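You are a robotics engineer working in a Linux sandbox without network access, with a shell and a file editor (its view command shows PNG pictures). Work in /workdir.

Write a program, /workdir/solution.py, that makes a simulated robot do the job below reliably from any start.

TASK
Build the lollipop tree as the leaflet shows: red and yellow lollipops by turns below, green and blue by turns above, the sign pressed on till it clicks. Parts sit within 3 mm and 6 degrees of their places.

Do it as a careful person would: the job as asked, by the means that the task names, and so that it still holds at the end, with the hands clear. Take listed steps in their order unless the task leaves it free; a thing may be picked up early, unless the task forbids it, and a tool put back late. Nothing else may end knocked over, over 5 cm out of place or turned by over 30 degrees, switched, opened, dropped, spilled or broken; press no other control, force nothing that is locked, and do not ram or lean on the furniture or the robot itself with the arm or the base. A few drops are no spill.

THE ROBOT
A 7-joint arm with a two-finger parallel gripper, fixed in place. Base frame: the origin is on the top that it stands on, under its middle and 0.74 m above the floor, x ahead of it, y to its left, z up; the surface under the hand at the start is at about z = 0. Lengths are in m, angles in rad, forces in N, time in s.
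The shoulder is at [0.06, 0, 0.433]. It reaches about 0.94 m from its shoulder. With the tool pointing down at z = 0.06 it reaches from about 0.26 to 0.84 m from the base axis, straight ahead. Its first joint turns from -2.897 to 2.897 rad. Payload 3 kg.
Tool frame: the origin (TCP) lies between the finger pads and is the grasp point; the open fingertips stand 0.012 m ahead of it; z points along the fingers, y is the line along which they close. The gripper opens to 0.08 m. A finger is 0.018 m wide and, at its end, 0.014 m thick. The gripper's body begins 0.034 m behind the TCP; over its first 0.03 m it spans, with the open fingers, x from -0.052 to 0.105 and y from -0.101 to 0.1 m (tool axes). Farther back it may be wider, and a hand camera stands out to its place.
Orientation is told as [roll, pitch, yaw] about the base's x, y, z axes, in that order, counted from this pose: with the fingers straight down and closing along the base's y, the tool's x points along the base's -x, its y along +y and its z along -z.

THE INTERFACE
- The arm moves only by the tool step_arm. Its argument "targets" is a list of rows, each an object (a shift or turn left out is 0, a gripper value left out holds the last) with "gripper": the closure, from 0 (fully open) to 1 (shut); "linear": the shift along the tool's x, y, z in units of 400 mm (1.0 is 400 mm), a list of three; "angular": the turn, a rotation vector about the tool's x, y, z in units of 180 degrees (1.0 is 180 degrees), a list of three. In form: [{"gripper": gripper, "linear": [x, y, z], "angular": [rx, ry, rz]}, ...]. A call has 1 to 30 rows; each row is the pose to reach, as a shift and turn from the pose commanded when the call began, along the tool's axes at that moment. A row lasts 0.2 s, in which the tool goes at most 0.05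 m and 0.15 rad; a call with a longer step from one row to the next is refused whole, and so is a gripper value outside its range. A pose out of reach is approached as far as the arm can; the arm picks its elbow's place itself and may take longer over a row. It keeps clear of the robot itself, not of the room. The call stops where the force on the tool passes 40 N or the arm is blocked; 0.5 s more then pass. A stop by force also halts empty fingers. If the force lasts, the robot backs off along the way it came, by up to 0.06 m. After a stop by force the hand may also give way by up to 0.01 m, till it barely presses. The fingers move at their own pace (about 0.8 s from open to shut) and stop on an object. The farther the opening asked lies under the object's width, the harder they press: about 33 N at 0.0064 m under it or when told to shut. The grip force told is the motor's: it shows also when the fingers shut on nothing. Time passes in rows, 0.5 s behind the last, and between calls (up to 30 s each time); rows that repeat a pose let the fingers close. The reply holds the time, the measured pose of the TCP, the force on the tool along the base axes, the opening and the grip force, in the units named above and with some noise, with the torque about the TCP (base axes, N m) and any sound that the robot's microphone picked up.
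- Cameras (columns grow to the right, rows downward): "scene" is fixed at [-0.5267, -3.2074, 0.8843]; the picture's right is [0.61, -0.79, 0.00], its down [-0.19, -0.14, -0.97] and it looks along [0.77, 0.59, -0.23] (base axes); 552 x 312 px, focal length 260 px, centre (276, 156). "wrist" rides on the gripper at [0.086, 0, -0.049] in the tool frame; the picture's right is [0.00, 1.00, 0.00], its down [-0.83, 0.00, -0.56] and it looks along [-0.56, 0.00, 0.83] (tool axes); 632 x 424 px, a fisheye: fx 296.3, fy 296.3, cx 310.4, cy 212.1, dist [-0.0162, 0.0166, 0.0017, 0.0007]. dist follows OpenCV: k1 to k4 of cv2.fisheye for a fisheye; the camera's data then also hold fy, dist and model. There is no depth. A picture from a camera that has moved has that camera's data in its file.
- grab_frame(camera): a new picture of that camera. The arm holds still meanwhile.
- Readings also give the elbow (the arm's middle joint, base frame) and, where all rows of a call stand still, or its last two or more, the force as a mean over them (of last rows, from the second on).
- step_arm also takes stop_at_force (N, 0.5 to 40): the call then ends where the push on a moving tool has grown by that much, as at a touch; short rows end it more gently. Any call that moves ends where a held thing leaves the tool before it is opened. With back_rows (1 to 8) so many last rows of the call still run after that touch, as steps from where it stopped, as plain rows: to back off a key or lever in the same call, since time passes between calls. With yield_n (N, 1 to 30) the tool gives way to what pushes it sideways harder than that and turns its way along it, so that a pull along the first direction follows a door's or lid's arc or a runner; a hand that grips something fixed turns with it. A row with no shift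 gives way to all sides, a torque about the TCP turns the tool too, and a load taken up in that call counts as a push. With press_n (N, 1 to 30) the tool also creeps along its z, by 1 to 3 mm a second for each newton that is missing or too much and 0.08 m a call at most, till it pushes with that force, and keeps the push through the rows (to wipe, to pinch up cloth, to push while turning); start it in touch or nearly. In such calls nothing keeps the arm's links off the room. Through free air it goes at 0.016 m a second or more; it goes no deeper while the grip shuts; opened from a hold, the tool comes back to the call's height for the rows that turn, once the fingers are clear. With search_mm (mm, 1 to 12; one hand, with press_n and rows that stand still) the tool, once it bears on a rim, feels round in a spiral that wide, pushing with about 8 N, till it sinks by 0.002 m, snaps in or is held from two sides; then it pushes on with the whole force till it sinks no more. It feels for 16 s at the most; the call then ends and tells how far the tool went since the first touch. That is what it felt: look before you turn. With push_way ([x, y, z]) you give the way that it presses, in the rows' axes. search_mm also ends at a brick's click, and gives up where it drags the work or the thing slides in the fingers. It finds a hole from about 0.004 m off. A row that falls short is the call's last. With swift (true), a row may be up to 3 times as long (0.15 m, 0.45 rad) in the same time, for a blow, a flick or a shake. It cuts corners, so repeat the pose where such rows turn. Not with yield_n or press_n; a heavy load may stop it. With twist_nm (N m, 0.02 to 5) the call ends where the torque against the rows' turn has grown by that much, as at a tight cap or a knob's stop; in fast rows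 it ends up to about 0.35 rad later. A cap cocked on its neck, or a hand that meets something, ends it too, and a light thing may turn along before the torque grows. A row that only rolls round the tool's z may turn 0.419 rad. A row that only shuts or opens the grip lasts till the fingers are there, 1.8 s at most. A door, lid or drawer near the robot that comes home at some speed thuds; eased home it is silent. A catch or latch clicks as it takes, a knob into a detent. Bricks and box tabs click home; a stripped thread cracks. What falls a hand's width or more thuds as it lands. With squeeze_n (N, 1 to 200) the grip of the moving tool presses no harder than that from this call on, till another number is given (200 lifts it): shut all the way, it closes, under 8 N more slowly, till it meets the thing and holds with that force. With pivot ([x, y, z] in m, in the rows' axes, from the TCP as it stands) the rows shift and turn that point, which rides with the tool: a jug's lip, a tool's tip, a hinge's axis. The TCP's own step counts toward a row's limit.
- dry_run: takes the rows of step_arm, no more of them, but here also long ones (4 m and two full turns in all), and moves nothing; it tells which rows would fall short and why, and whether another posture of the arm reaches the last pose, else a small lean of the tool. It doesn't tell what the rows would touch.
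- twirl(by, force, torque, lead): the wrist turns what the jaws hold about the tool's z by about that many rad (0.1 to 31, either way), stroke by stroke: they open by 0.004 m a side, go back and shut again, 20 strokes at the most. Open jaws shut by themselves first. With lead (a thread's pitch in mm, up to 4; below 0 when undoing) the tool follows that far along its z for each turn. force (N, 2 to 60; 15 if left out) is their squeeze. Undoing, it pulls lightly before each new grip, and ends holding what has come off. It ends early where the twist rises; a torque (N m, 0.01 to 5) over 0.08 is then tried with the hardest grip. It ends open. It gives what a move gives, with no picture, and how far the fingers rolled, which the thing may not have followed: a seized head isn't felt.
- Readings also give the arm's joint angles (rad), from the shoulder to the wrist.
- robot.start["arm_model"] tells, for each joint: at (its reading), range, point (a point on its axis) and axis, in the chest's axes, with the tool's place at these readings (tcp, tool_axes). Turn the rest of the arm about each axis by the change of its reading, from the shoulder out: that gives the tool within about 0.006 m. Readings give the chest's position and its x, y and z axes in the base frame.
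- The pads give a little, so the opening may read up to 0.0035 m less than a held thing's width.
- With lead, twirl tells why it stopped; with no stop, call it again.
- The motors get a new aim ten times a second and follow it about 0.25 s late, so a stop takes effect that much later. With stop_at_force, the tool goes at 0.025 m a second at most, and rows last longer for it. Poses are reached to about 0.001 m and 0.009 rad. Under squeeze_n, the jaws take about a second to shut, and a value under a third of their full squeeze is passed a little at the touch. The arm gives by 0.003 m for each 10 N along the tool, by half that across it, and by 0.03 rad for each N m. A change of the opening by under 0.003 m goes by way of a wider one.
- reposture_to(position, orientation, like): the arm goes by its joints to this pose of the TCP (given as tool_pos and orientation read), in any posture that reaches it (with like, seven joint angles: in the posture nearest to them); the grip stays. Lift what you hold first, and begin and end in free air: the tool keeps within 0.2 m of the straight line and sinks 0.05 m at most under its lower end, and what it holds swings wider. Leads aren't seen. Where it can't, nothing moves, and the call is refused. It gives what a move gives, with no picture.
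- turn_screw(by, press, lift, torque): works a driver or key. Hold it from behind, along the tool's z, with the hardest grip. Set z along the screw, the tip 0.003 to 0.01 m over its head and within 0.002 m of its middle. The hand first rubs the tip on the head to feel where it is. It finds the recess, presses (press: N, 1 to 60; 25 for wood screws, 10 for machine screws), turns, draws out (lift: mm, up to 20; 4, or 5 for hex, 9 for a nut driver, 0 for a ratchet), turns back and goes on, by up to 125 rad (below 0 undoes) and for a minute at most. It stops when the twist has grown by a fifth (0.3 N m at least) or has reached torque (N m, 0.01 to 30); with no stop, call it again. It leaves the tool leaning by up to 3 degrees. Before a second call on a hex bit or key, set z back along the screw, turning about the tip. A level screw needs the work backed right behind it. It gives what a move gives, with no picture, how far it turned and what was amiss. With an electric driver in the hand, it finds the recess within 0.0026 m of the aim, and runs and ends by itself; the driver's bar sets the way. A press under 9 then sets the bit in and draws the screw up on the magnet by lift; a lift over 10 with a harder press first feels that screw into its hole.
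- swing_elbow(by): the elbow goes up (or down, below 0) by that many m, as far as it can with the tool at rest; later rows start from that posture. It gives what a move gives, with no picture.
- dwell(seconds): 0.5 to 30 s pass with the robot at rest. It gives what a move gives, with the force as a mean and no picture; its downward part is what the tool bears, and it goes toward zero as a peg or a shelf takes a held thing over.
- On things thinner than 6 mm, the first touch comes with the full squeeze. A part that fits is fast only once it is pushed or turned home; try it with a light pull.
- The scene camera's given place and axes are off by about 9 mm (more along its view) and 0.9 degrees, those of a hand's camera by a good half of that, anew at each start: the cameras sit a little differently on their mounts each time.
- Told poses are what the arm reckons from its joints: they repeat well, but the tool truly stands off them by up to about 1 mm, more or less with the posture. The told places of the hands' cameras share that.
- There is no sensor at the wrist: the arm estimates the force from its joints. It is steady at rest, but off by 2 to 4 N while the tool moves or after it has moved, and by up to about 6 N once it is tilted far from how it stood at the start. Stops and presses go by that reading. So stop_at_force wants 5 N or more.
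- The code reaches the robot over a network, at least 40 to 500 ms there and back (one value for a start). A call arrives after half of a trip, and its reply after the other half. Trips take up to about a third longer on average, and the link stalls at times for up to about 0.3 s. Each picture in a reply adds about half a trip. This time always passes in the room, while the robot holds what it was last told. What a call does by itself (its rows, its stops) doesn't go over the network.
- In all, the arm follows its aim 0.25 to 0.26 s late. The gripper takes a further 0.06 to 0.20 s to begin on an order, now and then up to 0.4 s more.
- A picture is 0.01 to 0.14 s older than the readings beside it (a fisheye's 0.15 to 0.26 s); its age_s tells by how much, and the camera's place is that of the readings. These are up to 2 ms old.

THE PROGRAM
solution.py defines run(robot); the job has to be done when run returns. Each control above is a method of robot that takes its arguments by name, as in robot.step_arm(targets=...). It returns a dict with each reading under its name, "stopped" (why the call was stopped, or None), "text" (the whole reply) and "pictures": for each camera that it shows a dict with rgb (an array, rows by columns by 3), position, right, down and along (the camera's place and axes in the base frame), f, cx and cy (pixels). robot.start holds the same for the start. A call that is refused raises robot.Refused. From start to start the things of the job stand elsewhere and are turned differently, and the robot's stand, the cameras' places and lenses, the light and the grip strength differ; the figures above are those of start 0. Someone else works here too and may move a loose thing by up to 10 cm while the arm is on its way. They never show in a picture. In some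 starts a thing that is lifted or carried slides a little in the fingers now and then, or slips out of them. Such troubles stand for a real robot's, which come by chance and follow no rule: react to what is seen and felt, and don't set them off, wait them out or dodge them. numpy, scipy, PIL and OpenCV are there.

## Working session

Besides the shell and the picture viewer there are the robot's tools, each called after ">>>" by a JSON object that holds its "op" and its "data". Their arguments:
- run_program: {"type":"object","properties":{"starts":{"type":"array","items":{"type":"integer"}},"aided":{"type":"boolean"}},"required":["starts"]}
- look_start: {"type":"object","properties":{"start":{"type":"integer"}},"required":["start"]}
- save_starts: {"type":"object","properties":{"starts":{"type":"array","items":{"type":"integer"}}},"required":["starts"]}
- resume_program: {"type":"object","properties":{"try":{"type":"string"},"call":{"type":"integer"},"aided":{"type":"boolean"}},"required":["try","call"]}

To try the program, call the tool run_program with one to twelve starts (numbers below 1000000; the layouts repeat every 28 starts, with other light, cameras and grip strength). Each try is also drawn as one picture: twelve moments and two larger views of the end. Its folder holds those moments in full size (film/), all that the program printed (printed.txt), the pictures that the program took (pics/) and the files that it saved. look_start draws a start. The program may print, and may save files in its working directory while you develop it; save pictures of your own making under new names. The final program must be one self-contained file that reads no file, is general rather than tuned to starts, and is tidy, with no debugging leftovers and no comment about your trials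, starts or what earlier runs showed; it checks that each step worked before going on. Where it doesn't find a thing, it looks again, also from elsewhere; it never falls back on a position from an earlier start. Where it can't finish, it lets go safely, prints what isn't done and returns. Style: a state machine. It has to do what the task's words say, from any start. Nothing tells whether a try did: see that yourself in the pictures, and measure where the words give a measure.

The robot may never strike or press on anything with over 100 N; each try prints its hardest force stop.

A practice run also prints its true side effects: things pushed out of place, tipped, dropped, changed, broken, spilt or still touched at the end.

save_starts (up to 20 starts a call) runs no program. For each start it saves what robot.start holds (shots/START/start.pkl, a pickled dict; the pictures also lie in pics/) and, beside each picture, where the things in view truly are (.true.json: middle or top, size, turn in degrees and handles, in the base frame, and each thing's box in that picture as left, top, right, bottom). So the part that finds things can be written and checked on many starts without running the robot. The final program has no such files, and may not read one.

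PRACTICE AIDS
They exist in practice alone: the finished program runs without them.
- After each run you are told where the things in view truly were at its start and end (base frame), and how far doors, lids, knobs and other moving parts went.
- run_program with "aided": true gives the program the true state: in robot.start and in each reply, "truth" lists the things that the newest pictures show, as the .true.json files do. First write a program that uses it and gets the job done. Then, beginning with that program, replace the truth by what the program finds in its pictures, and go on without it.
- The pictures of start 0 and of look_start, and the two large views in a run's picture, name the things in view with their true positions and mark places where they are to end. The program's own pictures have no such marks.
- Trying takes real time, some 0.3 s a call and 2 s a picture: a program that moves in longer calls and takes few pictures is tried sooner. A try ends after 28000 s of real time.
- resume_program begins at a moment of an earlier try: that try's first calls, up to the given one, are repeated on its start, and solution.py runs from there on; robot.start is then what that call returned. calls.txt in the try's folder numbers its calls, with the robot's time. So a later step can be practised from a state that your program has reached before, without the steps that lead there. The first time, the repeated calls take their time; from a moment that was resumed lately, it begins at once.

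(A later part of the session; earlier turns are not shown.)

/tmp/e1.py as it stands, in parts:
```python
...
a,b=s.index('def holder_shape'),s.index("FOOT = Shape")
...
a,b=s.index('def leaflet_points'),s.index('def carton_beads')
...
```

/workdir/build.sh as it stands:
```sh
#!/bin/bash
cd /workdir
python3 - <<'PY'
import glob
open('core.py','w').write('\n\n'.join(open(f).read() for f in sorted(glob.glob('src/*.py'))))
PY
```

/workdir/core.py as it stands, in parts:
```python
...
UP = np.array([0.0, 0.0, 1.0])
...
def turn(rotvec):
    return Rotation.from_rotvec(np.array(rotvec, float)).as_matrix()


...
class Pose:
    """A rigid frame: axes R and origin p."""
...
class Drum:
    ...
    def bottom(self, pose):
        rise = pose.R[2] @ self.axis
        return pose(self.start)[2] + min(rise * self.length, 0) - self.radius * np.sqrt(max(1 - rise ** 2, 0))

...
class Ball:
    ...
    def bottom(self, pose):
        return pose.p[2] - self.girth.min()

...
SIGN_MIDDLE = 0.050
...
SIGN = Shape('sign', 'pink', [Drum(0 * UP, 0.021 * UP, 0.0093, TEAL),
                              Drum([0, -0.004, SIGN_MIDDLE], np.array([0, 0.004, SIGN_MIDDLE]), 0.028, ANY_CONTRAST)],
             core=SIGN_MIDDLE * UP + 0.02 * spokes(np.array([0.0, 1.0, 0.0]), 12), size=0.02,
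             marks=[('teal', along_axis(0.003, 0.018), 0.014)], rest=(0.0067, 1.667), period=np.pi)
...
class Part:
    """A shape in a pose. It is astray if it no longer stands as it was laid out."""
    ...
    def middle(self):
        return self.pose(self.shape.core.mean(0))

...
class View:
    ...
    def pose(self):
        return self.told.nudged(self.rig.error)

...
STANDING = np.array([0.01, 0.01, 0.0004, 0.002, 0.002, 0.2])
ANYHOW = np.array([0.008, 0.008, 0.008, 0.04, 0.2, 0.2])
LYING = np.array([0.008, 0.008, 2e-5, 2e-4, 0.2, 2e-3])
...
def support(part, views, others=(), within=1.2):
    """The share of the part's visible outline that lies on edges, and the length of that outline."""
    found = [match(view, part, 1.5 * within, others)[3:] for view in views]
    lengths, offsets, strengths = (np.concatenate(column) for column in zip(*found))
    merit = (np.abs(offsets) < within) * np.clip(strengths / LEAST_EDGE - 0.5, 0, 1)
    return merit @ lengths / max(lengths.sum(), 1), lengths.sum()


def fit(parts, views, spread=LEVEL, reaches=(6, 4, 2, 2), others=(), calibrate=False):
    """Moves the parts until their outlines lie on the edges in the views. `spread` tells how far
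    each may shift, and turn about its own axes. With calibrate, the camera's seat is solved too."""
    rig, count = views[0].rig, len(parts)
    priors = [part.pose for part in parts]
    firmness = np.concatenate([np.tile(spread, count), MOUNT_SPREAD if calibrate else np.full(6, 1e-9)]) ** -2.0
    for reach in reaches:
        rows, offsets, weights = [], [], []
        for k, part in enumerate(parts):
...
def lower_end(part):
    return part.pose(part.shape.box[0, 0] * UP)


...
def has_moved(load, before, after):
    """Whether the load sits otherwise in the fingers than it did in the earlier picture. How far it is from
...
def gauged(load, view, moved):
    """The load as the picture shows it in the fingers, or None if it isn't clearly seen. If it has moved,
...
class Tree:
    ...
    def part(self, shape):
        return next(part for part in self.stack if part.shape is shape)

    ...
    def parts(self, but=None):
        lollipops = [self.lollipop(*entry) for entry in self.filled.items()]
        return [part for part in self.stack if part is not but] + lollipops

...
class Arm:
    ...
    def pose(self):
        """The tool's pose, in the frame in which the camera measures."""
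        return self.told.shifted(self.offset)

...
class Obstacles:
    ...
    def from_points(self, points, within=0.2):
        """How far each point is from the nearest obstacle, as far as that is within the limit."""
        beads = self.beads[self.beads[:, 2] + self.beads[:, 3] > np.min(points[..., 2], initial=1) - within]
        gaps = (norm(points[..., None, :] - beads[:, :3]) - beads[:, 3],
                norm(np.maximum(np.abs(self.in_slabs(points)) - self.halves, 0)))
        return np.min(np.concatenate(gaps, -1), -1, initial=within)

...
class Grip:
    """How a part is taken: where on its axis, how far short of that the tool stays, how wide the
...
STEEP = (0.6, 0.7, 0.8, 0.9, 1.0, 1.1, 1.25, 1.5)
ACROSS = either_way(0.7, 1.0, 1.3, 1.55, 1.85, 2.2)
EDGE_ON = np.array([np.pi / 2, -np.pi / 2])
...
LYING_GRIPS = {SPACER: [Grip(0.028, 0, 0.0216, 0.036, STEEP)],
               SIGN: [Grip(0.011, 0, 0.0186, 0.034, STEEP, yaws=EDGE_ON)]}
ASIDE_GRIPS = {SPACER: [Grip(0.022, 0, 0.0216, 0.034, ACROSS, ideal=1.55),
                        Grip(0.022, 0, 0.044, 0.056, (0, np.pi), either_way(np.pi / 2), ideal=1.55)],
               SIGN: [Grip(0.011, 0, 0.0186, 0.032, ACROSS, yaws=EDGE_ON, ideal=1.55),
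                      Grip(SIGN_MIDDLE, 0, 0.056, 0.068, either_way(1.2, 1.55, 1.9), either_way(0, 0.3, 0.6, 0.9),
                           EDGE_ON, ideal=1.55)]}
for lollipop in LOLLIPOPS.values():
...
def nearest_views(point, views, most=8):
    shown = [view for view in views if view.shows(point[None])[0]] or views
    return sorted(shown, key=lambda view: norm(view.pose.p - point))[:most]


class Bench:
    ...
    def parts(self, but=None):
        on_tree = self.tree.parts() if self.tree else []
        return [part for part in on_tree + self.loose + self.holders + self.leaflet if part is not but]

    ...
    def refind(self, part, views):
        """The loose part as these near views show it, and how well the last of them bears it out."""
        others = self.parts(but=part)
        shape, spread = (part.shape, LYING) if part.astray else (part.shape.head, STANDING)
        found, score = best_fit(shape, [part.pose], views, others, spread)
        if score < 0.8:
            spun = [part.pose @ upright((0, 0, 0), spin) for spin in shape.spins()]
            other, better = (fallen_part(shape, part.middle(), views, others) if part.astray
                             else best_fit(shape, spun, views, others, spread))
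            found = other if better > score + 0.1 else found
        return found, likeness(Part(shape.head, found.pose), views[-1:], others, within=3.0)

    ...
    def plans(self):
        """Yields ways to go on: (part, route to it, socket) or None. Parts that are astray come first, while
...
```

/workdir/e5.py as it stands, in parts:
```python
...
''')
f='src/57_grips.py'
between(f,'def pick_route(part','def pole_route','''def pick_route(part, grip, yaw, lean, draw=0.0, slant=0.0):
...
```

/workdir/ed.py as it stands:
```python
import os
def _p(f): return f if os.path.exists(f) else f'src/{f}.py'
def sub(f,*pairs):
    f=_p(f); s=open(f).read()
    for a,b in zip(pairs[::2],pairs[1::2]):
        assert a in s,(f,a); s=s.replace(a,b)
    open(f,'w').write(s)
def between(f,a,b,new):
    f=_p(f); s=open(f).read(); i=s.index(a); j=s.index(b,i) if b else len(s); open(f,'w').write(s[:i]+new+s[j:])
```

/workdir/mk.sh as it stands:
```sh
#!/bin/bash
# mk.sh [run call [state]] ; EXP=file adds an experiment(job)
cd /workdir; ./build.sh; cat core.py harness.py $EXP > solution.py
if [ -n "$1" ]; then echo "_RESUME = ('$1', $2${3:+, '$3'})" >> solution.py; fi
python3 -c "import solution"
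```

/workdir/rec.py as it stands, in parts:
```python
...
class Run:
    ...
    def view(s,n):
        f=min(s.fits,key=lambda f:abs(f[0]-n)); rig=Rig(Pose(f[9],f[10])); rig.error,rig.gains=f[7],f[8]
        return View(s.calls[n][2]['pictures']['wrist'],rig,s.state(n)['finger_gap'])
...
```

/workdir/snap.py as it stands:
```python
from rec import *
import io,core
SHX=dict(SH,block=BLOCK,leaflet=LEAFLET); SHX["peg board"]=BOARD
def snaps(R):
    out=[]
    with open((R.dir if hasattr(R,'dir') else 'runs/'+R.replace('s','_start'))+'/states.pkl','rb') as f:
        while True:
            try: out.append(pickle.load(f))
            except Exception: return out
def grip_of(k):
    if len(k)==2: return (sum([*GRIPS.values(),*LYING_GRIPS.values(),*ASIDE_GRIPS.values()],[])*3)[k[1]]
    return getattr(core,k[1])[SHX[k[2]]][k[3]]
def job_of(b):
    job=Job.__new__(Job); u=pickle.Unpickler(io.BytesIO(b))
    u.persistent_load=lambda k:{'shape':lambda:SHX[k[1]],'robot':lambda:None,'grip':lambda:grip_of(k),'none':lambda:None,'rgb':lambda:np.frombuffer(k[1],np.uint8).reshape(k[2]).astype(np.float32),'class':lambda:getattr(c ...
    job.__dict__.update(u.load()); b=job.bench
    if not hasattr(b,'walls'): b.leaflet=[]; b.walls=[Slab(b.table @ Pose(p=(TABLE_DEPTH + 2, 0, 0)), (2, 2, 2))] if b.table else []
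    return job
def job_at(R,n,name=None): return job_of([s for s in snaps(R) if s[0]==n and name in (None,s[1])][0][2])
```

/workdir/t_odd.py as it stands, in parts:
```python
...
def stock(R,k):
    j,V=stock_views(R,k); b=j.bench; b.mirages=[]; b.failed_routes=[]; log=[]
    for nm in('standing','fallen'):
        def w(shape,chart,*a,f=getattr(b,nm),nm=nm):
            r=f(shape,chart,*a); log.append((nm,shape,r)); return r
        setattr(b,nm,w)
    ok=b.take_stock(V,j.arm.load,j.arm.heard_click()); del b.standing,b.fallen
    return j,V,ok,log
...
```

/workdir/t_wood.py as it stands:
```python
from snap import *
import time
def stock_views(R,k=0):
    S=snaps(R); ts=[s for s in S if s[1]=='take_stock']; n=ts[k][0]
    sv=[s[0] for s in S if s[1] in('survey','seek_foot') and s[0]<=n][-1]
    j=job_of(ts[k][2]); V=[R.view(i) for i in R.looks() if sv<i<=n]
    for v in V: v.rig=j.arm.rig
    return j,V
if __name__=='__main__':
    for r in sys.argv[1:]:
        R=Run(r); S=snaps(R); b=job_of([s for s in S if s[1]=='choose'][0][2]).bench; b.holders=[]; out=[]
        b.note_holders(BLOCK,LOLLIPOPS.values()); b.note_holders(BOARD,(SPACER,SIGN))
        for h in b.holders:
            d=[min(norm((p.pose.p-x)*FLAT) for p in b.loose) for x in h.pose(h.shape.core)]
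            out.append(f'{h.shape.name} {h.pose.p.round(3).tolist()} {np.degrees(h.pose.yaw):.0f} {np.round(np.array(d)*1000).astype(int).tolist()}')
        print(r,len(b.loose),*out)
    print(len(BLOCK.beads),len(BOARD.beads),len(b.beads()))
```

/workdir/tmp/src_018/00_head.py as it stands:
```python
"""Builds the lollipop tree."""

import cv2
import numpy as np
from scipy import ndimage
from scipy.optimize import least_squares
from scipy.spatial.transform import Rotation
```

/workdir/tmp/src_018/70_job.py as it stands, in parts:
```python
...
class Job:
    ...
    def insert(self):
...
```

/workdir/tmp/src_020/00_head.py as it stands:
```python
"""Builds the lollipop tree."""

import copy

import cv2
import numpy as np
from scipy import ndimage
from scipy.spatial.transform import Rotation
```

View /workdir/tmp/m1.png

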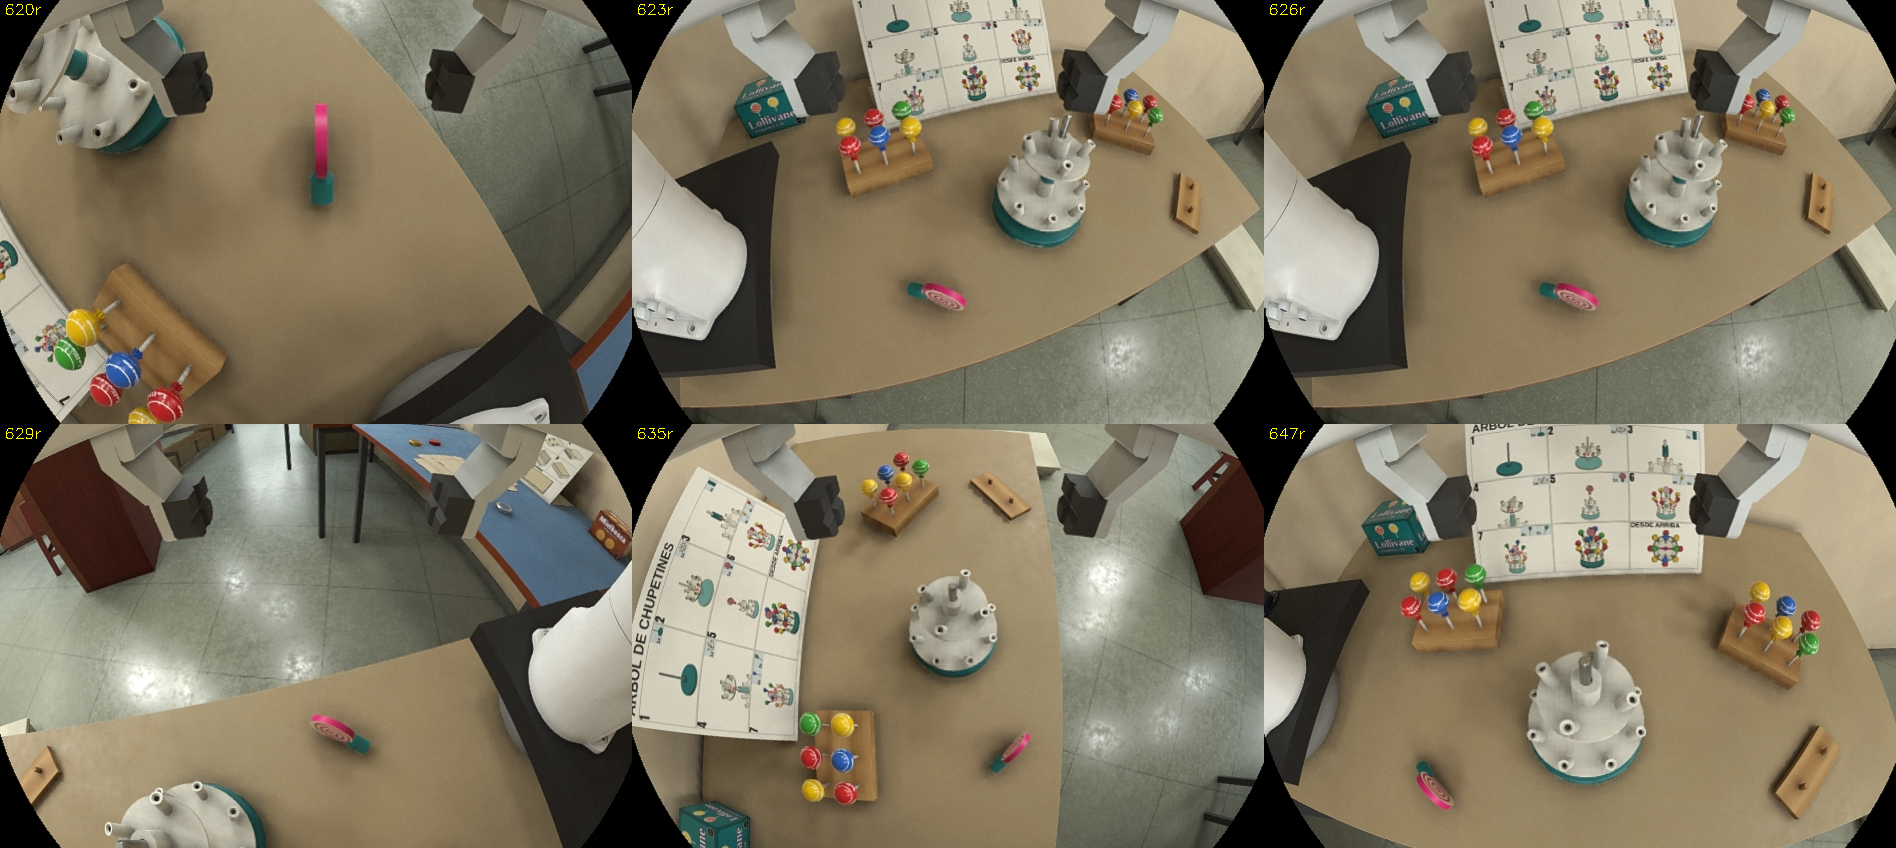

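```bash
cd /workdir; grep -n "def fallen_places" -A200 src/40_find.py | sed -n 1,75p; sed -n 60,71p src/60_bench.py; sed -n 84,200p src/60_bench.py
```

```text
72:def fallen_places(shape, chart):
73-    """Places where the middle of the part may be, if it has come down anyhow."""
74-    scores = np.array([chart.patch(shape.paint, z, shape.size) for z in FALLEN_HEIGHTS])
75-    scores *= scores >= ndimage.maximum_filter(scores, (3, 9, 9))
76-    return np.vstack([chart.peaks(score, 0.02, 0.15, 5) + z * UP for score, z in zip(scores, FALLEN_HEIGHTS)])
77-
78-
79-def streak_share(paint, points, ways, radius, views):
80-    """Like paint_share, less what is seen at that radius on both sides of the lines along the ways."""
81-    seen = count = 0
82-    for view in views:
83-        (pixels, shown), beside = view.sight(points), radius * unit(np.cross(points - view.pose.p, ways))
84-        on, left, right = (view.sample(view.mask(paint), spots)
85-                           for spots in (pixels, view.project(points - beside), view.project(points + beside)))
86-        seen, count = seen + (on - (left + right) / 2) * shown, count + shown
87-    return np.maximum(seen, 0) / np.maximum(count, min(len(views), 2))
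88-
89-
90-def fallen_poses(shape, middle, tilts, views):
91-    """The poses about this middle, with one of these tilts, that best agree with the part's marks."""
92-    centred = Pose(p=-shape.core.mean(0))
93-    if not shape.marks:
94-        return [upright(middle, yaw) @ centred for yaw in shape.spins()]
95-    axes = Rotation.from_euler('xz', list(itertools.product(tilts, np.arange(96) * np.pi / 48))).as_matrix()
96-    ways, scores = axes[:, :, 2], 1.0
97-    for paint, points, radius in shape.marks:
98-        points = middle + centred(points)[:, 2:, None] * ways
99-        scores *= (0.2 + streak_share(paint, points, ways, radius, views).mean(0)) * (points[..., 2].min(0) > -0.003)
100-    tops = ndimage.maximum_filter(scores.reshape(len(tilts), -1), 7, mode=('nearest', 'wrap')).ravel()
101-    return [Pose(axes[k], middle) @ centred for k in np.argsort(-scores * (scores >= tops))[:3]]
102-
103-
104-def fallen_part(shape, place, views, others):
105-    """The part as it has come down about this place, and its likeness. Most likely it lies flat."""
106-    def fitted(kind, middle, tilts, spread):
107-        return best_fit(kind, fallen_poses(kind, middle, tilts, views), views, others, spread, within=1.5)
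108-
109-    head, score = fitted(shape.head, place, FALLEN_TILTS, ANYHOW)
110-    if score < 0.3:
111-        return Part(shape, head.pose), score
112-    propped = (head, score) if shape.head is shape else fitted(shape, head.middle(), FALLEN_TILTS, ANYHOW)
113-    flat = fitted(shape, head.middle() * FLAT + shape.rest[0] * UP, shape.rest[1:], LYING)
114-    return flat if flat[1] > propped[1] - 0.1 else propped
115-
116-
117-def holder_under(shape, parts):
118-    """The holder in which most of these parts stand, or None if they are too few to tell."""
119-    places, best, most = np.array([part.pose.p * FLAT for part in parts]), None, 0.6 * len(shape.core)
120-    for p, q in itertools.combinations(places, 2):
121-        for a, b in itertools.permutations(shape.core, 2):
122-            if abs(norm(q - p) - norm(b - a)) < 0.006:
123-                pose = upright((p + q) / 2, bearing(q - p) - bearing(b - a)) @ Pose(p=-(a + b) / 2)
124-                filled = np.sum(np.exp(-(norm(pose(shape.core)[:, None] - places).min(1) / 0.008) ** 2))
125-                if filled > most:
126-                    best, most = Part(shape, pose), filled
127-    return best
128-
129-
130-def table_gains(views, foot):
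131-    """Colour gains that make the table round the foot look like TABLE_RGB."""
132-    points = foot.pose(ring(0.1, 0, 72))
133-    colours = np.vstack([view.sample(view.rgb, view.project(points))[view.shows(points)] for view in views])
134-    return TABLE_RGB / np.median(colours, 0)
135-
136-
137-def leaflet_poses(chart):
138-    """Roughly where the leaflet stands, if a white sheet of its size shows."""
139-    rows = (-0.08, 0.08, 0.3, 0.5, 0.75)
140-    across = np.array([-1.25, -1.1, -0.9, -0.7, -0.45, -0.15, 0.15, 0.45, 0.7, 0.9, 1.1, 1.25])
141-    white = [chart.share('white', sheet_points(0, up)[0, 2]) for up in rows]
142-    middles = chart.grid[::3, ::3][white[2][::3, ::3] > 0.5]
143-    best, poses = 12.0, []
144-    for yaw in np.arange(0, 2 * np.pi, np.pi / 45) if len(middles) else ():
145-        frame = upright(-turn(UP * yaw) @ (sheet_points(0, rows[2])[0] * FLAT), yaw)
146-        score = sum(chart.at(layer, middles[:, None] + frame(sheet_points(across, up)))
    def fallen(self, shape, chart, known):
        """Like standing, for parts other than the known ones that have come down anyhow or have stuck on the pole."""
        others, found = self.tree.parts() + self.leaflet, []
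        for place in fallen_places(shape, chart):
            if all(norm(part.middle() - place) > 0.02 for part in known + others):
                found.append(fallen_part(shape, place, nearest_views(place, chart.views), others))
        if shape in self.tree.unstacked()[:1]:
            poses = [upright(self.tree.seat(shape).p * FLAT + z * UP, yaw) for yaw in shape.spins()
                     for z in np.arange(POLE_TOP - 0.004, SEATS[shape], -0.012)]
            found.append(best_fit(shape, poses, nearest_views(poses[0].p, chart.views), others, ANYHOW, within=1.5))
        return [(score, Part(shape, part.pose, astray=True)) for part, score in found if score > 0.45]

    def plausible(self, part):
        """Whether the part is not known already, no print on leaflet or carton, and not often sought in vain."""
        middle, printed = part.middle(), Obstacles(self.carton, [slab for sheet in self.leaflet for slab in sheet.slabs()])
        known = [other.middle() for other in self.tree.parts() + self.loose]
        return (all(norm(place - middle) > 0.02 for place in known)
                and printed.from_points(middle) > 0.007
                and sum(norm(place - middle) < 0.02 for place in self.mirages) < 3)

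    def note_holders(self, shape, contents):
        """Locates blocks or the peg board by what stands in them. Emptied ones are taken to stay put."""
        parts = [part for part in self.loose if part.shape in contents and not part.astray]
        while holder := holder_under(shape, parts):
            self.holders = [old for old in self.holders if old.shape is not shape
                            or norm(old.pose.p - holder.pose.p) > 0.11] + [holder]
            parts = [part for part in parts if norm((part.pose.p - holder.pose.p) * FLAT) > 0.07]

    def note_leaflet(self, chart):
        poses = [sheet.pose for sheet in self.leaflet] + leaflet_poses(chart)
        if poses:
            sheet, score = best_fit(LEAFLET, poses, chart.views, reaches=(20, 10, 5, 3))
            self.leaflet = [sheet] if score > 0.3 or not self.leaflet else self.leaflet

    def take_stock(self, views, load, clicked):
        """Reads the whole table from the views; tells whether the tree was found."""
        chart = Chart(views, self.table([0.3, 0, 0]), CHART_REACH, self.table)
        if not self.tree.locate(chart, clicked):
            return False
        self.note_leaflet(chart)
        self.carton = carton_beads(chart, self.tree.guide.pose.p)
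        self.loose, found, counts = [], [], self.tree.lacking()
        if load:
            counts[load.shape] = counts.get(load.shape, 1) - 1
        for shape, count in counts.items():
            standing = self.standing(shape, chart)
            sure = [part for score, part in standing if score > 0.75]
            found += standing + (self.fallen(shape, chart, sure) if len(sure) < count else [])
        for _, part in sorted(found, key=lambda entry: -entry[0] + 0.1 * entry[1].astray):
            if counts[part.shape] and self.plausible(part):
                self.loose.append(part)
                counts[part.shape] -= 1
        self.note_holders(BLOCK, LOLLIPOPS.values())
        self.note_holders(BOARD, (SPACER, SIGN))
        self.spots = free_spots(chart, self.obstacles())
        return True

    # ---- planning

    def outlook_place(self, place):
        """The place nearest to this one over which the hand is well within reach and away from the wall."""
        place = place - max(self.table.inverse()(place)[0] - TABLE_DEPTH + 0.25, 0) * self.table.R[:, 0]
        return SHOULDER * FLAT + unit(outwards(place)) * np.clip(norm(outwards(place)), 0.3, 0.68)

    def stations(self, poses, gap, load):
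        """Those of the poses that the arm takes with ease and with room about it, each with its posture."""
        if not poses:
            return []
        postures, reached = self.kinematics.inverse(poses)
        obstacles = self.obstacles()
        rooms = np.minimum(room_at(poses, gap, load, obstacles, TRAVEL_ROOM / 2),
                           link_room(self.kinematics, postures, obstacles))
        return list(itertools.compress(zip(poses, postures), reached & (rooms > 0.9) & (self.kinematics.strain(postures) < 3)))

    def travel(self, start, goal, gap, load):
        """A load is carried low, so that it would not fall far."""
        height = HIGH_TRAVEL if load and not self.leaflet else 0.15 if load else TRAVEL_HEIGHT
        return travel_plan(self.kinematics, start, goal, height, gap, load, self.obstacles())

    def best(self, routes, gap, obstacles):
        """Routes like one that has failed cost more; after two failures they are a last resort."""
        for route in routes:
            route.cost += sum(route.resembles(failed) for failed in self.failed_routes) ** 4
        return best_route(self.kinematics, routes, gap, obstacles) if routes else None

    def way_home(self, load, grip, socket):
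        return self.best(home_routes(self.tree, load, socket), grip.opening, self.obstacles(pole=bool(socket)))

    def lies_well(self, part, obstacles):
        """Whether the part lies in the open, and so that it can't roll off the table's edge."""
        (_, _, low), (girth, _, high) = part.shape.box[0]
        ends = part.pose(along_axis(low, high, 3))
        return (self.table.inverse()(ends[0])[0] > 0.11
                and obstacles.from_points(ends[:, None] + along_axis(0, 0.12, 4)).min() > girth + 0.01)

    def way_down(self, load, grip, most_lean):
        """The way to set the load down where it is most easily taken up again, even if it turns a little."""
        routes = [route for spot in self.spots for route in rest_routes(load, spot, most_lean)]
        obstacles = self.obstacles()
        retakes, ease = [retake_route(route) for route in routes], np.zeros(len(routes))
        roomy = np.flatnonzero(hand_room([way.contact.shifted(0.003 * UP) for way in retakes], 0.05, obstacles) > 0.7)
        for k, strain, _ in trace(self.kinematics, [retakes[k] for k in roomy], 0.0, obstacles):
            ease[roomy[k]] = 1 / (1 + strain)
        ease *= ndimage.uniform_filter1d(ease.reshape(-1, len(FULL_TURN[::2])), 5, mode='wrap').ravel()
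        for route, share in zip(routes, ease):
            route.cost = 6 * (1 - np.sqrt(abs(share)))
        routes = [route for route in routes if self.lies_well(route.choice, obstacles)]
        return self.best(sorted(routes, key=lambda route: route.cost)[:200], grip.opening, obstacles)

    def way_to(self, part, routes, obstacles):
        """The best of these routes to a part. For one that lies, all ways out are weighed as well."""
        if not routes:
            return None
        gap = routes[0].choice[0].opening
        if not part.stands():
            roomy = hand_room([route.contact for route in routes], gap, obstacles) > LEAST_ROOM
            routes = [pick_route(part, *route.choice[:3], *way_out) for route in itertools.compress(routes, roomy)
                      for way_out in EXITS]
            others = self.obstacles(but=part)
            for route in routes:
                route.cost += 3 * snags(part, route, others)
        return self.best(routes, gap, obstacles)

    def way_to_take(self, parts, socket):
        """Of parts that are alike, the one that is best taken, and the route to it. Unless it is to be
        put ASIDE, it is taken in such a way that it can go on to its place."""
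        best, least, obstacles = None, MOST_COST, self.obstacles()
        for grip, lean in takes(parts[0], socket) if parts else ():
            cost = grip.cost(lean)
```

```bash
cd /workdir; sed -n 1,71p src/40_find.py | grep -n "FALLEN\|def patch\|def nearest_views" -A3 | head -40; cat t_stock.py | head -40; cat t_odd.py | head -40
```

```text
7:FALLEN_HEIGHTS = (0.006, 0.016, 0.03, 0.046, 0.064, 0.085, 0.108, 0.135, 0.165)
8:FALLEN_TILTS = np.arange(0.02, 2.6, 0.07)
9-
10-
11-def disc_kernel(inner, outer):
--
43:    def patch(self, paint, z, radius):
44-        """For each cell, how clearly a round patch of the paint lies about it at this height."""
45-        share = self.share(paint, z)
46-        return np.maximum(cv2.filter2D(share, -1, disc_kernel(0, 0.9 * radius))
from rec import *
import types,time,core
def stock(vs,start):
    arm=Arm(types.SimpleNamespace(start=start)); b=Bench(arm.kinematics); rig=vs[0].rig; rig.error=np.zeros(6); rig.gains=None
    t=time.time()
    guess=standing_places(FOOT,Chart(vs,np.array([0.4,0,0]),0.8))[0]
    ok=b.calibrate(vs,guess); t1=time.time()-t
    st=b.standing; log=[]
    def standing(shape,chart):
        r=st(shape,chart); log.append(shape.name[:3]+':'+' '.join(f'{s:.2f}' for s,_ in r)); return r
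    b.standing=standing
    fl=b.fallen
    def fallen(shape,chart,k):
        r=fl(shape,chart,k); log.append('FALLEN:'+' '.join(f'{s:.2f}' for s,_ in r)); return r
    b.fallen=fallen
    ok2=b.take_stock(vs,None,False)
    print(ok,ok2,f'{likeness(b.tree.stack[0],vs,within=2.0):.2f}',len(b.loose),len(b.leaflet),len(b.carton),len(b.spots),f'{t1:.0f}s {time.time()-t:.0f}s',*log)
    return b
if __name__=='__main__':
  for a in sys.argv[1:]:
    if a.startswith('r'):
        R=Run(a[1:]); s=int(R.dir.split('start')[1])%28; looks=R.looks()[1:9]; vs=[R.view(n) for n in looks]
        for v in vs: v.rig=vs[0].rig
        st=R.calls[0][2]
    else:
        s=int(a); vs=load_views(f'data/s{s}/v*.pkl'); st=pickle.load(open(f'data/s{s}/start.pkl','rb'))
    print(s,end=' '); b=stock(vs,st)
    pickle.dump(dict(start=dict(st),foot=b.tree.stack[0].pose,loose=[(p.shape.name,p.pose) for p in b.loose],leaflet=[p.pose for p in b.leaflet],carton=b.carton,spots=b.spots,walls=b.walls,table=b.table),open(f'worlds/{s}.pk','wb'))
from t_wood import *
from t_rep import truth_at,odd
import core
MID={'lollipop':-0.034,'spacer':0.022,'sign':0.039,'tier':0.017}
def centre(p): return p.pose([0,0,next(v for k,v in MID.items() if k in p.shape.name)])
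def cases(r):
    R=Run(r); S=snaps(R); seen={}
    for k,s in enumerate([s for s in S if s[1]=='take_stock']):
        n=s[0]; sv=[x[0] for x in S if x[1] in('survey','seek_foot') and x[0]<=n][-1]
        T=[t for t in truth_at(R,sv,n) if odd([t])]; key=tuple(sorted(tuple(np.round(t['centre'],2)) for t in T))
        seen[key]=seen.get(key,0)+1
        if T and seen[key]<=2: yield R,k,n,T
def stock(R,k):
    j,V=stock_views(R,k); b=j.bench; b.mirages=[]; b.failed_routes=[]; log=[]
    for nm in('standing','fallen'):
        def w(shape,chart,*a,f=getattr(b,nm),nm=nm):
            r=f(shape,chart,*a); log.append((nm,shape,r)); return r
        setattr(b,nm,w)
    ok=b.take_stock(V,j.arm.load,j.arm.heard_click()); del b.standing,b.fallen
    return j,V,ok,log
if __name__=='__main__':
  for r in sys.argv[1:]:
    for R,k,n,T in cases(r):
        j,V,ok,log=stock(R,k); b=j.bench; out=[]; sc={id(p):s for _,_,r_ in log for s,p in r_}; A=[p for p in b.loose if p.astray]
        for t in T:
            d=[norm(centre(p)-t['centre']) for p in b.loose] or [1]; p=b.loose[int(np.argmin(d))] if b.loose else None
            if min(d)<0.03: out.append(f"{odd([t])[0]}:{min(d)*1000:.0f}mm t{np.degrees(np.arccos(p.pose.axis[2])):.0f} s{sc[id(p)]:.2f}"+('' if p.astray else ' STANDING')); A=[a for a in A if a is not p]
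            else: out.append(odd([t])[0]+':MISSED')
        low=[f'{p.shape.name[:3]}{np.round(p.pose.p*1000).astype(int).tolist()}s{sc[id(p)]:.2f}' for p in b.loose if not p.astray and sc[id(p)]<.5]
        print(r,k,n,f'v{len(V)}','' if ok else 'NOTREE','load'*bool(j.arm.load),*out,*[f'FALSE {p.shape.name[:3]}{np.round(p.pose.p*1000).astype(int).tolist()}s{sc[id(p)]:.2f}' for p in A],*(['weak']+low if low else []),flush=True)
```

```bash
cd /workdir; cat > tmp/e3.py <<'E'
import sys; sys.path.insert(0,'.')
from ed import *
sub('40_find', """    \"\"\"The poses about this middle, with one of these tilts, that best agree with the part's marks.\"\"\"""",
"""    \"\"\"The poses about this middle, with one of these tilts, that best agree with the part's marks.
    The sign may also stand on its edge.\"\"\"""",
"""    return [Pose(axes[k], middle) @ centred for k in np.argsort(-scores * (scores >= tops))[:3]]""",
"""    spins = (0.0, np.pi / 2) if shape is SIGN and middle[2] > 0.012 else (0.0,)
    return [Pose(axes[k] @ turn(UP * spin), middle) @ centred
            for k in np.argsort(-scores * (scores >= tops))[:3] for spin in spins]""")
sub('60_bench', """        shape, spread = (part.shape, LYING) if part.astray else (part.shape.head, STANDING)
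""", """        shape, spread = part.shape.head, STANDING
        if part.astray:
            shape, spread = part.shape, LYING if part.pose.R[2, 1] > 0.5 else ANYHOW
""", """                and printed.from_points(middle) > 0.007
""", """                and printed.from_points(middle) > 0.007 and part.bottom() > -0.008
""")
sub('57_grips', """               SIGN: [Grip(0.011, 0, 0.0186, 0.034, STEEP, yaws=EDGE_ON)]}""",
"""               SIGN: [Grip(0.011, 0, 0.0186, 0.034, STEEP, yaws=EDGE_ON),
                      Grip(SIGN_MIDDLE, 0.004, 0.008, 0.04, (0.3, 0.45) + STEEP, yaws=(0, np.pi))]}""",
"""                           EDGE_ON, ideal=1.55)]}""", """                           EDGE_ON, ideal=1.55),
                      Grip(SIGN_MIDDLE, 0.004, 0.008, 0.04, ACROSS, yaws=(0, np.pi), ideal=1.2)]}""")
E
python3 tmp/e3.py; ./build.sh; cat > t_x.py <<'E'
from t_odd import *
R=Run('028s52'); S=[s for s in snaps(R) if s[1]=='take_stock']
for k,s in enumerate(S):
    if s[0] in (652,716,779):
        j,V,ok,log=stock(R,k); b=j.bench
        print(s[0],len(V),[(p.shape.name,p.middle(),p.pose.R[2],p.bottom()) for p in b.loose if p.astray])
        for nm,sh,r in log:
            if nm=='fallen': print('  ',sh.name,[(round(s_,2),p.middle(),round(support(p,nearest_views(p.middle(),V),b.tree.parts()+b.leaflet)[1])) for s_,p in r])
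        plan=next(filter(None,b.plans()),None)
        print('  plan',plan and (plan[0].shape.name,plan[1].choice[1:],plan[1].choice[0].width,plan[1].cost,plan[2]))
E
time python3 t_x.py
```

```text
652 11 [('sign', array([ 0.36, -0.08,  0.03]), array([0.92, 0.01, 0.39]), np.float64(6.784323361365419e-05))]
   sign [(np.float64(0.94), array([ 0.36, -0.08,  0.03]), 496), (np.float64(0.52), array([0.05, 0.4 , 0.06]), 69), (np.float64(0.81), array([0.55, 0.35, 0.04]), 45), (np.float64(0.54), array([0.13, 0.46, 0.08]), 28), (np.float64(0.6), array([0.07, 0.4 , 0.07]), 61), (np.float64(0.52), array([0.68, 0.39, 0.11]), 29)]
  plan ('sign', (3.141592653589793, (0.3, 0.0), 0.0, 0.0), 0.008, np.float64(0.5049098051882268), None)
716 12 [('sign', array([ 0.36, -0.08,  0.03]), array([0.92, 0.01, 0.39]), np.float64(0.00012497787134136372)), ('green lollipop', array([ 0.66, -0.08,  0.02]), array([0.  , 0.99, 0.16]), np.float64(4.180547209508591e-05))]
   sign [(np.float64(0.9), array([ 0.36, -0.08,  0.03]), 414), (np.float64(0.64), array([-0.02,  0.49,  0.01]), 69), (np.float64(0.75), array([0.01, 0.46, 0.03]), 59), (np.float64(0.51), array([0.05, 0.43, 0.06]), 69), (np.float64(0.73), array([0.55, 0.35, 0.07]), 89), (np.float64(0.86), array([0.67, 0.39, 0.11]), 61), (np.float64(0.5), array([0.1 , 0.37, 0.09]), 77)]
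   green lollipop [(np.float64(0.89), array([ 0.66, -0.08,  0.02]), 488)]
  plan ('green lollipop', (np.float64(1.5707963267948966), (-1.3, 0), 0.0, 0.0), 0.032, np.float64(0.11226989227458088), 'aside')
779 15 [('green lollipop', array([ 0.72, -0.04,  0.02]), array([0.  , 0.99, 0.16]), np.float64(3.949965760740833e-05)), ('sign', array([0.54, 0.35, 0.06]), array([-0.  ,  0.56,  0.83]), np.float64(0.0180214620090592))]
   sign [(np.float64(0.71), array([ 0.36, -0.08,  0.03]), 403), (np.float64(0.73), array([0.41, 0.33, 0.03]), 49), (np.float64(0.76), array([0.54, 0.35, 0.06]), 96), (np.float64(0.53), array([0.67, 0.39, 0.11]), 65)]
   green lollipop [(np.float64(0.86), array([ 0.72, -0.04,  0.02]), 488), (np.float64(0.52), array([0.66, 0.34, 0.02]), 125)]
  plan None
real	3m22.496s
user	3m12.260s
sys	0m2.532s
```

```bash
cd /workdir; sed -n 196,300p src/60_bench.py; sed -n 1,32p src/60_bench.py
```

```text
    def way_to_take(self, parts, socket):
        """Of parts that are alike, the one that is best taken, and the route to it. Unless it is to be
        put ASIDE, it is taken in such a way that it can go on to its place."""
        best, least, obstacles = None, MOST_COST, self.obstacles()
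        for grip, lean in takes(parts[0], socket) if parts else ():
            cost = grip.cost(lean)
            if cost + 0.2 >= least:
                break
            picks = [(part, self.way_to(part, pick_routes(part, grip, lean), obstacles)) for part in parts]
            part, route = min(picks, key=lambda pick: pick[1].cost if pick[1] else np.inf)
            cost += route.cost if route else np.inf
            if socket is not ASIDE and cost < least:
                home = self.way_home(Part(part.shape, grip.tool(0.0, lean).inverse()), grip, socket)
                cost += home.cost if home else np.inf
            if cost < least:
                best, least = (part, route, socket), cost
        return best

    def wanted(self):
        """What the tree wants next. For each colour, a socket is kept for last that would also take a
        lollipop picked up from the table."""
        wanted = self.tree.wanted()
        for shape in LOLLIPOPS.values():
            grip, = LYING_GRIPS[shape]
            load = Part(shape, grip.tool(0.0, (1.0, 0.0)).inverse())
            easy = (socket for other, socket in wanted[::-1] if other is shape and self.way_home(load, grip, socket))
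            last = shape, next(easy, None)
            wanted.sort(key=lambda entry: entry == last)
        return wanted

    def tight_way(self, part):
        """A plan to get a part out of a tight place, and aside."""
        obstacles = self.obstacles()
        routes = [route for take in takes(part, ASIDE) for route in pick_routes(part, *take)]
        routes.sort(key=lambda route: -hand_room([route.contact], route.choice[0].opening, obstacles)[0])
        routes = [self.way_to(part, [wriggled(part, route, obstacles)], obstacles) for route in routes[:40]]
        route = min(filter(None, routes), key=lambda route: route.cost + route.choice[0].short / 0.01, default=None)
        return (part, route, ASIDE) if route and route.cost < MOST_COST else None

    def clearances(self, part):
        """Yields plans to put aside what stands next to the part. A lollipop on the tree counts as loose then."""
        planted = {self.tree.lollipop(*entry): entry[0] for entry in self.tree.filled.items()}
        gaps = {other: norm((other.middle() - part.middle()) * FLAT) for other in [*self.loose, *planted]
                if other is not part and other.stands()}
        for other in sorted(gaps, key=gaps.get)[:4]:
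            plan = self.way_to_take([other], ASIDE) if gaps[other] < 0.13 else None
            if plan and other in planted:
                del self.tree.filled[planted[other]]
                self.loose.append(other)
            yield plan

    def plans(self):
        """Yields ways to go on: (part, route to it, socket) or None. Parts that are astray come first, while
        the choice of sockets and the room are widest, be it only to lay them down better."""
        wanted = self.wanted()
        awkward = [part for part in self.loose if not (part.stands() or self.lies_well(part, self.obstacles(but=part)))]
        due = [part for part in self.loose if part.shape in dict(wanted) and part not in awkward]
        for part in awkward + [part for part in due if part.astray]:
            yield from (self.way_to_take([part], socket) for shape, socket in wanted if shape is part.shape)
            yield self.way_to_take([part], ASIDE)
            yield self.tight_way(part)
            yield from self.clearances(part)
        for shape, socket in wanted:
            yield self.way_to_take([part for part in due if part.shape is shape and not part.astray], socket)
        for part in due:
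            yield from self.clearances(part)
# ---------------------------------------------------------------- the bench

CHART_REACH = 0.75
TRAVEL_HEIGHT, HIGH_TRAVEL = 0.33, 0.42
MOST_COST = 15


def nearest_views(point, views, most=8):
    shown = [view for view in views if view.shows(point[None])[0]] or views
    return sorted(shown, key=lambda view: norm(view.pose.p - point))[:most]


class Bench:
    """What stands on the table, as last seen, and the ways between these things."""

    def __init__(self, kinematics):
        self.kinematics, self.tree, self.table = kinematics, None, None
        self.loose, self.holders, self.leaflet, self.walls, self.spots = [], [], [], [], []
        self.carton = NO_BEADS
        self.failed_routes, self.mirages = [], []

    def parts(self, but=None):
        on_tree = self.tree.parts() if self.tree else []
        return [part for part in on_tree + self.loose + self.holders + self.leaflet if part is not but]

    def obstacles(self, pole=True, but=None):
        beads = np.vstack([ROBOT_BEADS, self.carton] + [part.beads() for part in self.parts(but)])
        beads = beads if pole else beads[norm((beads[:, :3] - self.tree.guide.pose.p) * FLAT) > 0.002]
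        return Obstacles(beads, self.walls + [slab for part in self.parts() for slab in part.slabs()])

    # ---- seeing
```

```bash
cd /workdir; cat > tmp/e4.py <<'E'
import sys; sys.path.insert(0,'.')
from ed import *
sub('60_bench', """        return [(score, Part(shape, part.pose, astray=True)) for part, score in found if score > 0.45]
""", """        return [(score, Part(shape, part.pose, astray=True)) for part, score in found
                if score > 0.45 and exposure(part, nearest_views(part.middle(), chart.views), others) > 0.4]
""")
sub('35_fit', """def fit(parts, views""", """def exposure(part, views, others):
    \"\"\"The share of the part's outline that the others do not hide.\"\"\"
    return support(part, views, others)[1] / max(support(part, views)[1], 1)


def fit(parts, views""")
E
python3 tmp/e4.py; ./mk.sh; cp core.py core_029.py; rm -rf src_bak_029; cp -r src src_bak_029; cat > t_x2.py <<'E'
from snap import *
R=Run('028s52'); j=job_at(R,306,'gauge'); L=j.arm.load
for n in (307,310,313,315,345,349):
    v=R.view(n); v.load=L
    g=gauged(L,v,True); h=gauged(L,v,False)
    print(n,has_moved(L,None,v),(lower_end(g)-lower_end(L))*1000,(lower_end(h)-lower_end(L))*1000)
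R=Run('028s40'); j=job_at(R,90,'gauge'); L=j.arm.load
for n in (91,94,97):
    v=R.view(n); v.load=L
    g=gauged(L,v,True); h=gauged(L,v,False)
    print(n,has_moved(L,None,v),(lower_end(g)-lower_end(L))*1000,(lower_end(h)-lower_end(L))*1000)
E
python3 t_x2.py; (nohup python3 t_odd.py 028s52 027s9 026s3 026s5 026s9 026s14 026s27 026s20 025s55 025s38 024s33 > tmp/odd.txt 2>&1 &)
```

```text
307 False [ 2.31  0.02 -1.94] [ 2.11  0.01 -1.71]
310 False [ 2.68  0.11 -2.29] [ 2.4   0.11 -1.94]
313 False [ 4.82  0.34 -3.92] [ 2.27  0.1  -0.85]
315 False [ 4.12  0.33 -3.38] [ 2.47  0.27 -1.59]
345 False [ 1.93  0.19 -1.72] [ 1.77  0.19 -1.52]
349 False [ 2.46  0.17 -2.2 ] [ 2.21  0.18 -1.91]
91 True [ 3.43 -0.12 -0.88] [ 3.03 -0.13 -0.44]
94 False [ 2.87 -0.27 -0.52] [ 2.71 -0.29 -0.35]
97 False [ 2.66 -0.34 -0.19] [ 2.59 -0.34 -0.12]
```

```bash
cd /workdir; awk 'length>120{print FILENAME":"FNR": "$0}' src/*.py; wc -l core.py; cat src/00_head.py; python3 -m pyflakes core.py 2>&1 | head
```

```text
src/26_kit.py:62: FOOT = Shape('foot', 'teal', [Drum(0.008 * UP, 0.0136 * UP, 0.0723, TEAL_TINT), Drum(0.015 * UP, 0.04 * UP, 0.013, None),
src/40_find.py:68:         return chart.peaks(sleeve * chart.patch('pink', BOARD_TOP + SIGN_MIDDLE, shape.size), 0.02, 0.01, 3) + BOARD_TOP * UP
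src/55_plan.py:103:     postures = np.vstack([np.linspace(a, b, int(np.abs(b - a).max() / 0.04) + 2) for a, b in zip(stations, stations[1:])])
src/55_plan.py:107:     rooms = np.minimum(room_at(poses, gap, load, obstacles, pads), link_room(kinematics, postures, obstacles) - pads / BODY_ROOM)
src/55_plan.py:174:         alive, postures, strain = alive[reached], solved[reached], np.maximum(strain, kinematics.strain(solved))[reached]
src/55_plan.py:186:         traced = [(routes[k].cost + strain, k, posture) for k, strain, posture in trace(kinematics, routes, twist, obstacles)]
src/60_bench.py:56:                                    nearest_views(place, chart.views), self.tree.parts() + self.leaflet, reaches=reaches, within=1.8)
src/60_bench.py:89:         middle, printed = part.middle(), Obstacles(self.carton, [slab for sheet in self.leaflet for slab in sheet.slabs()])
src/60_bench.py:147:         return list(itertools.compress(zip(poses, postures), reached & (rooms > 0.9) & (self.kinematics.strain(postures) < 3)))
src/70_job.py:345:             placed = tree.track(tree.part(self.socket[0]), views) is not False and tree.fill(self.socket, shape.paint, views)
2312 core.py
"""Builds the lollipop tree."""

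import copy
import itertools

import cv2
import numpy as np
from scipy import ndimage
from scipy.spatial.transform import Rotation
python3.13: No module named pyflakes
```

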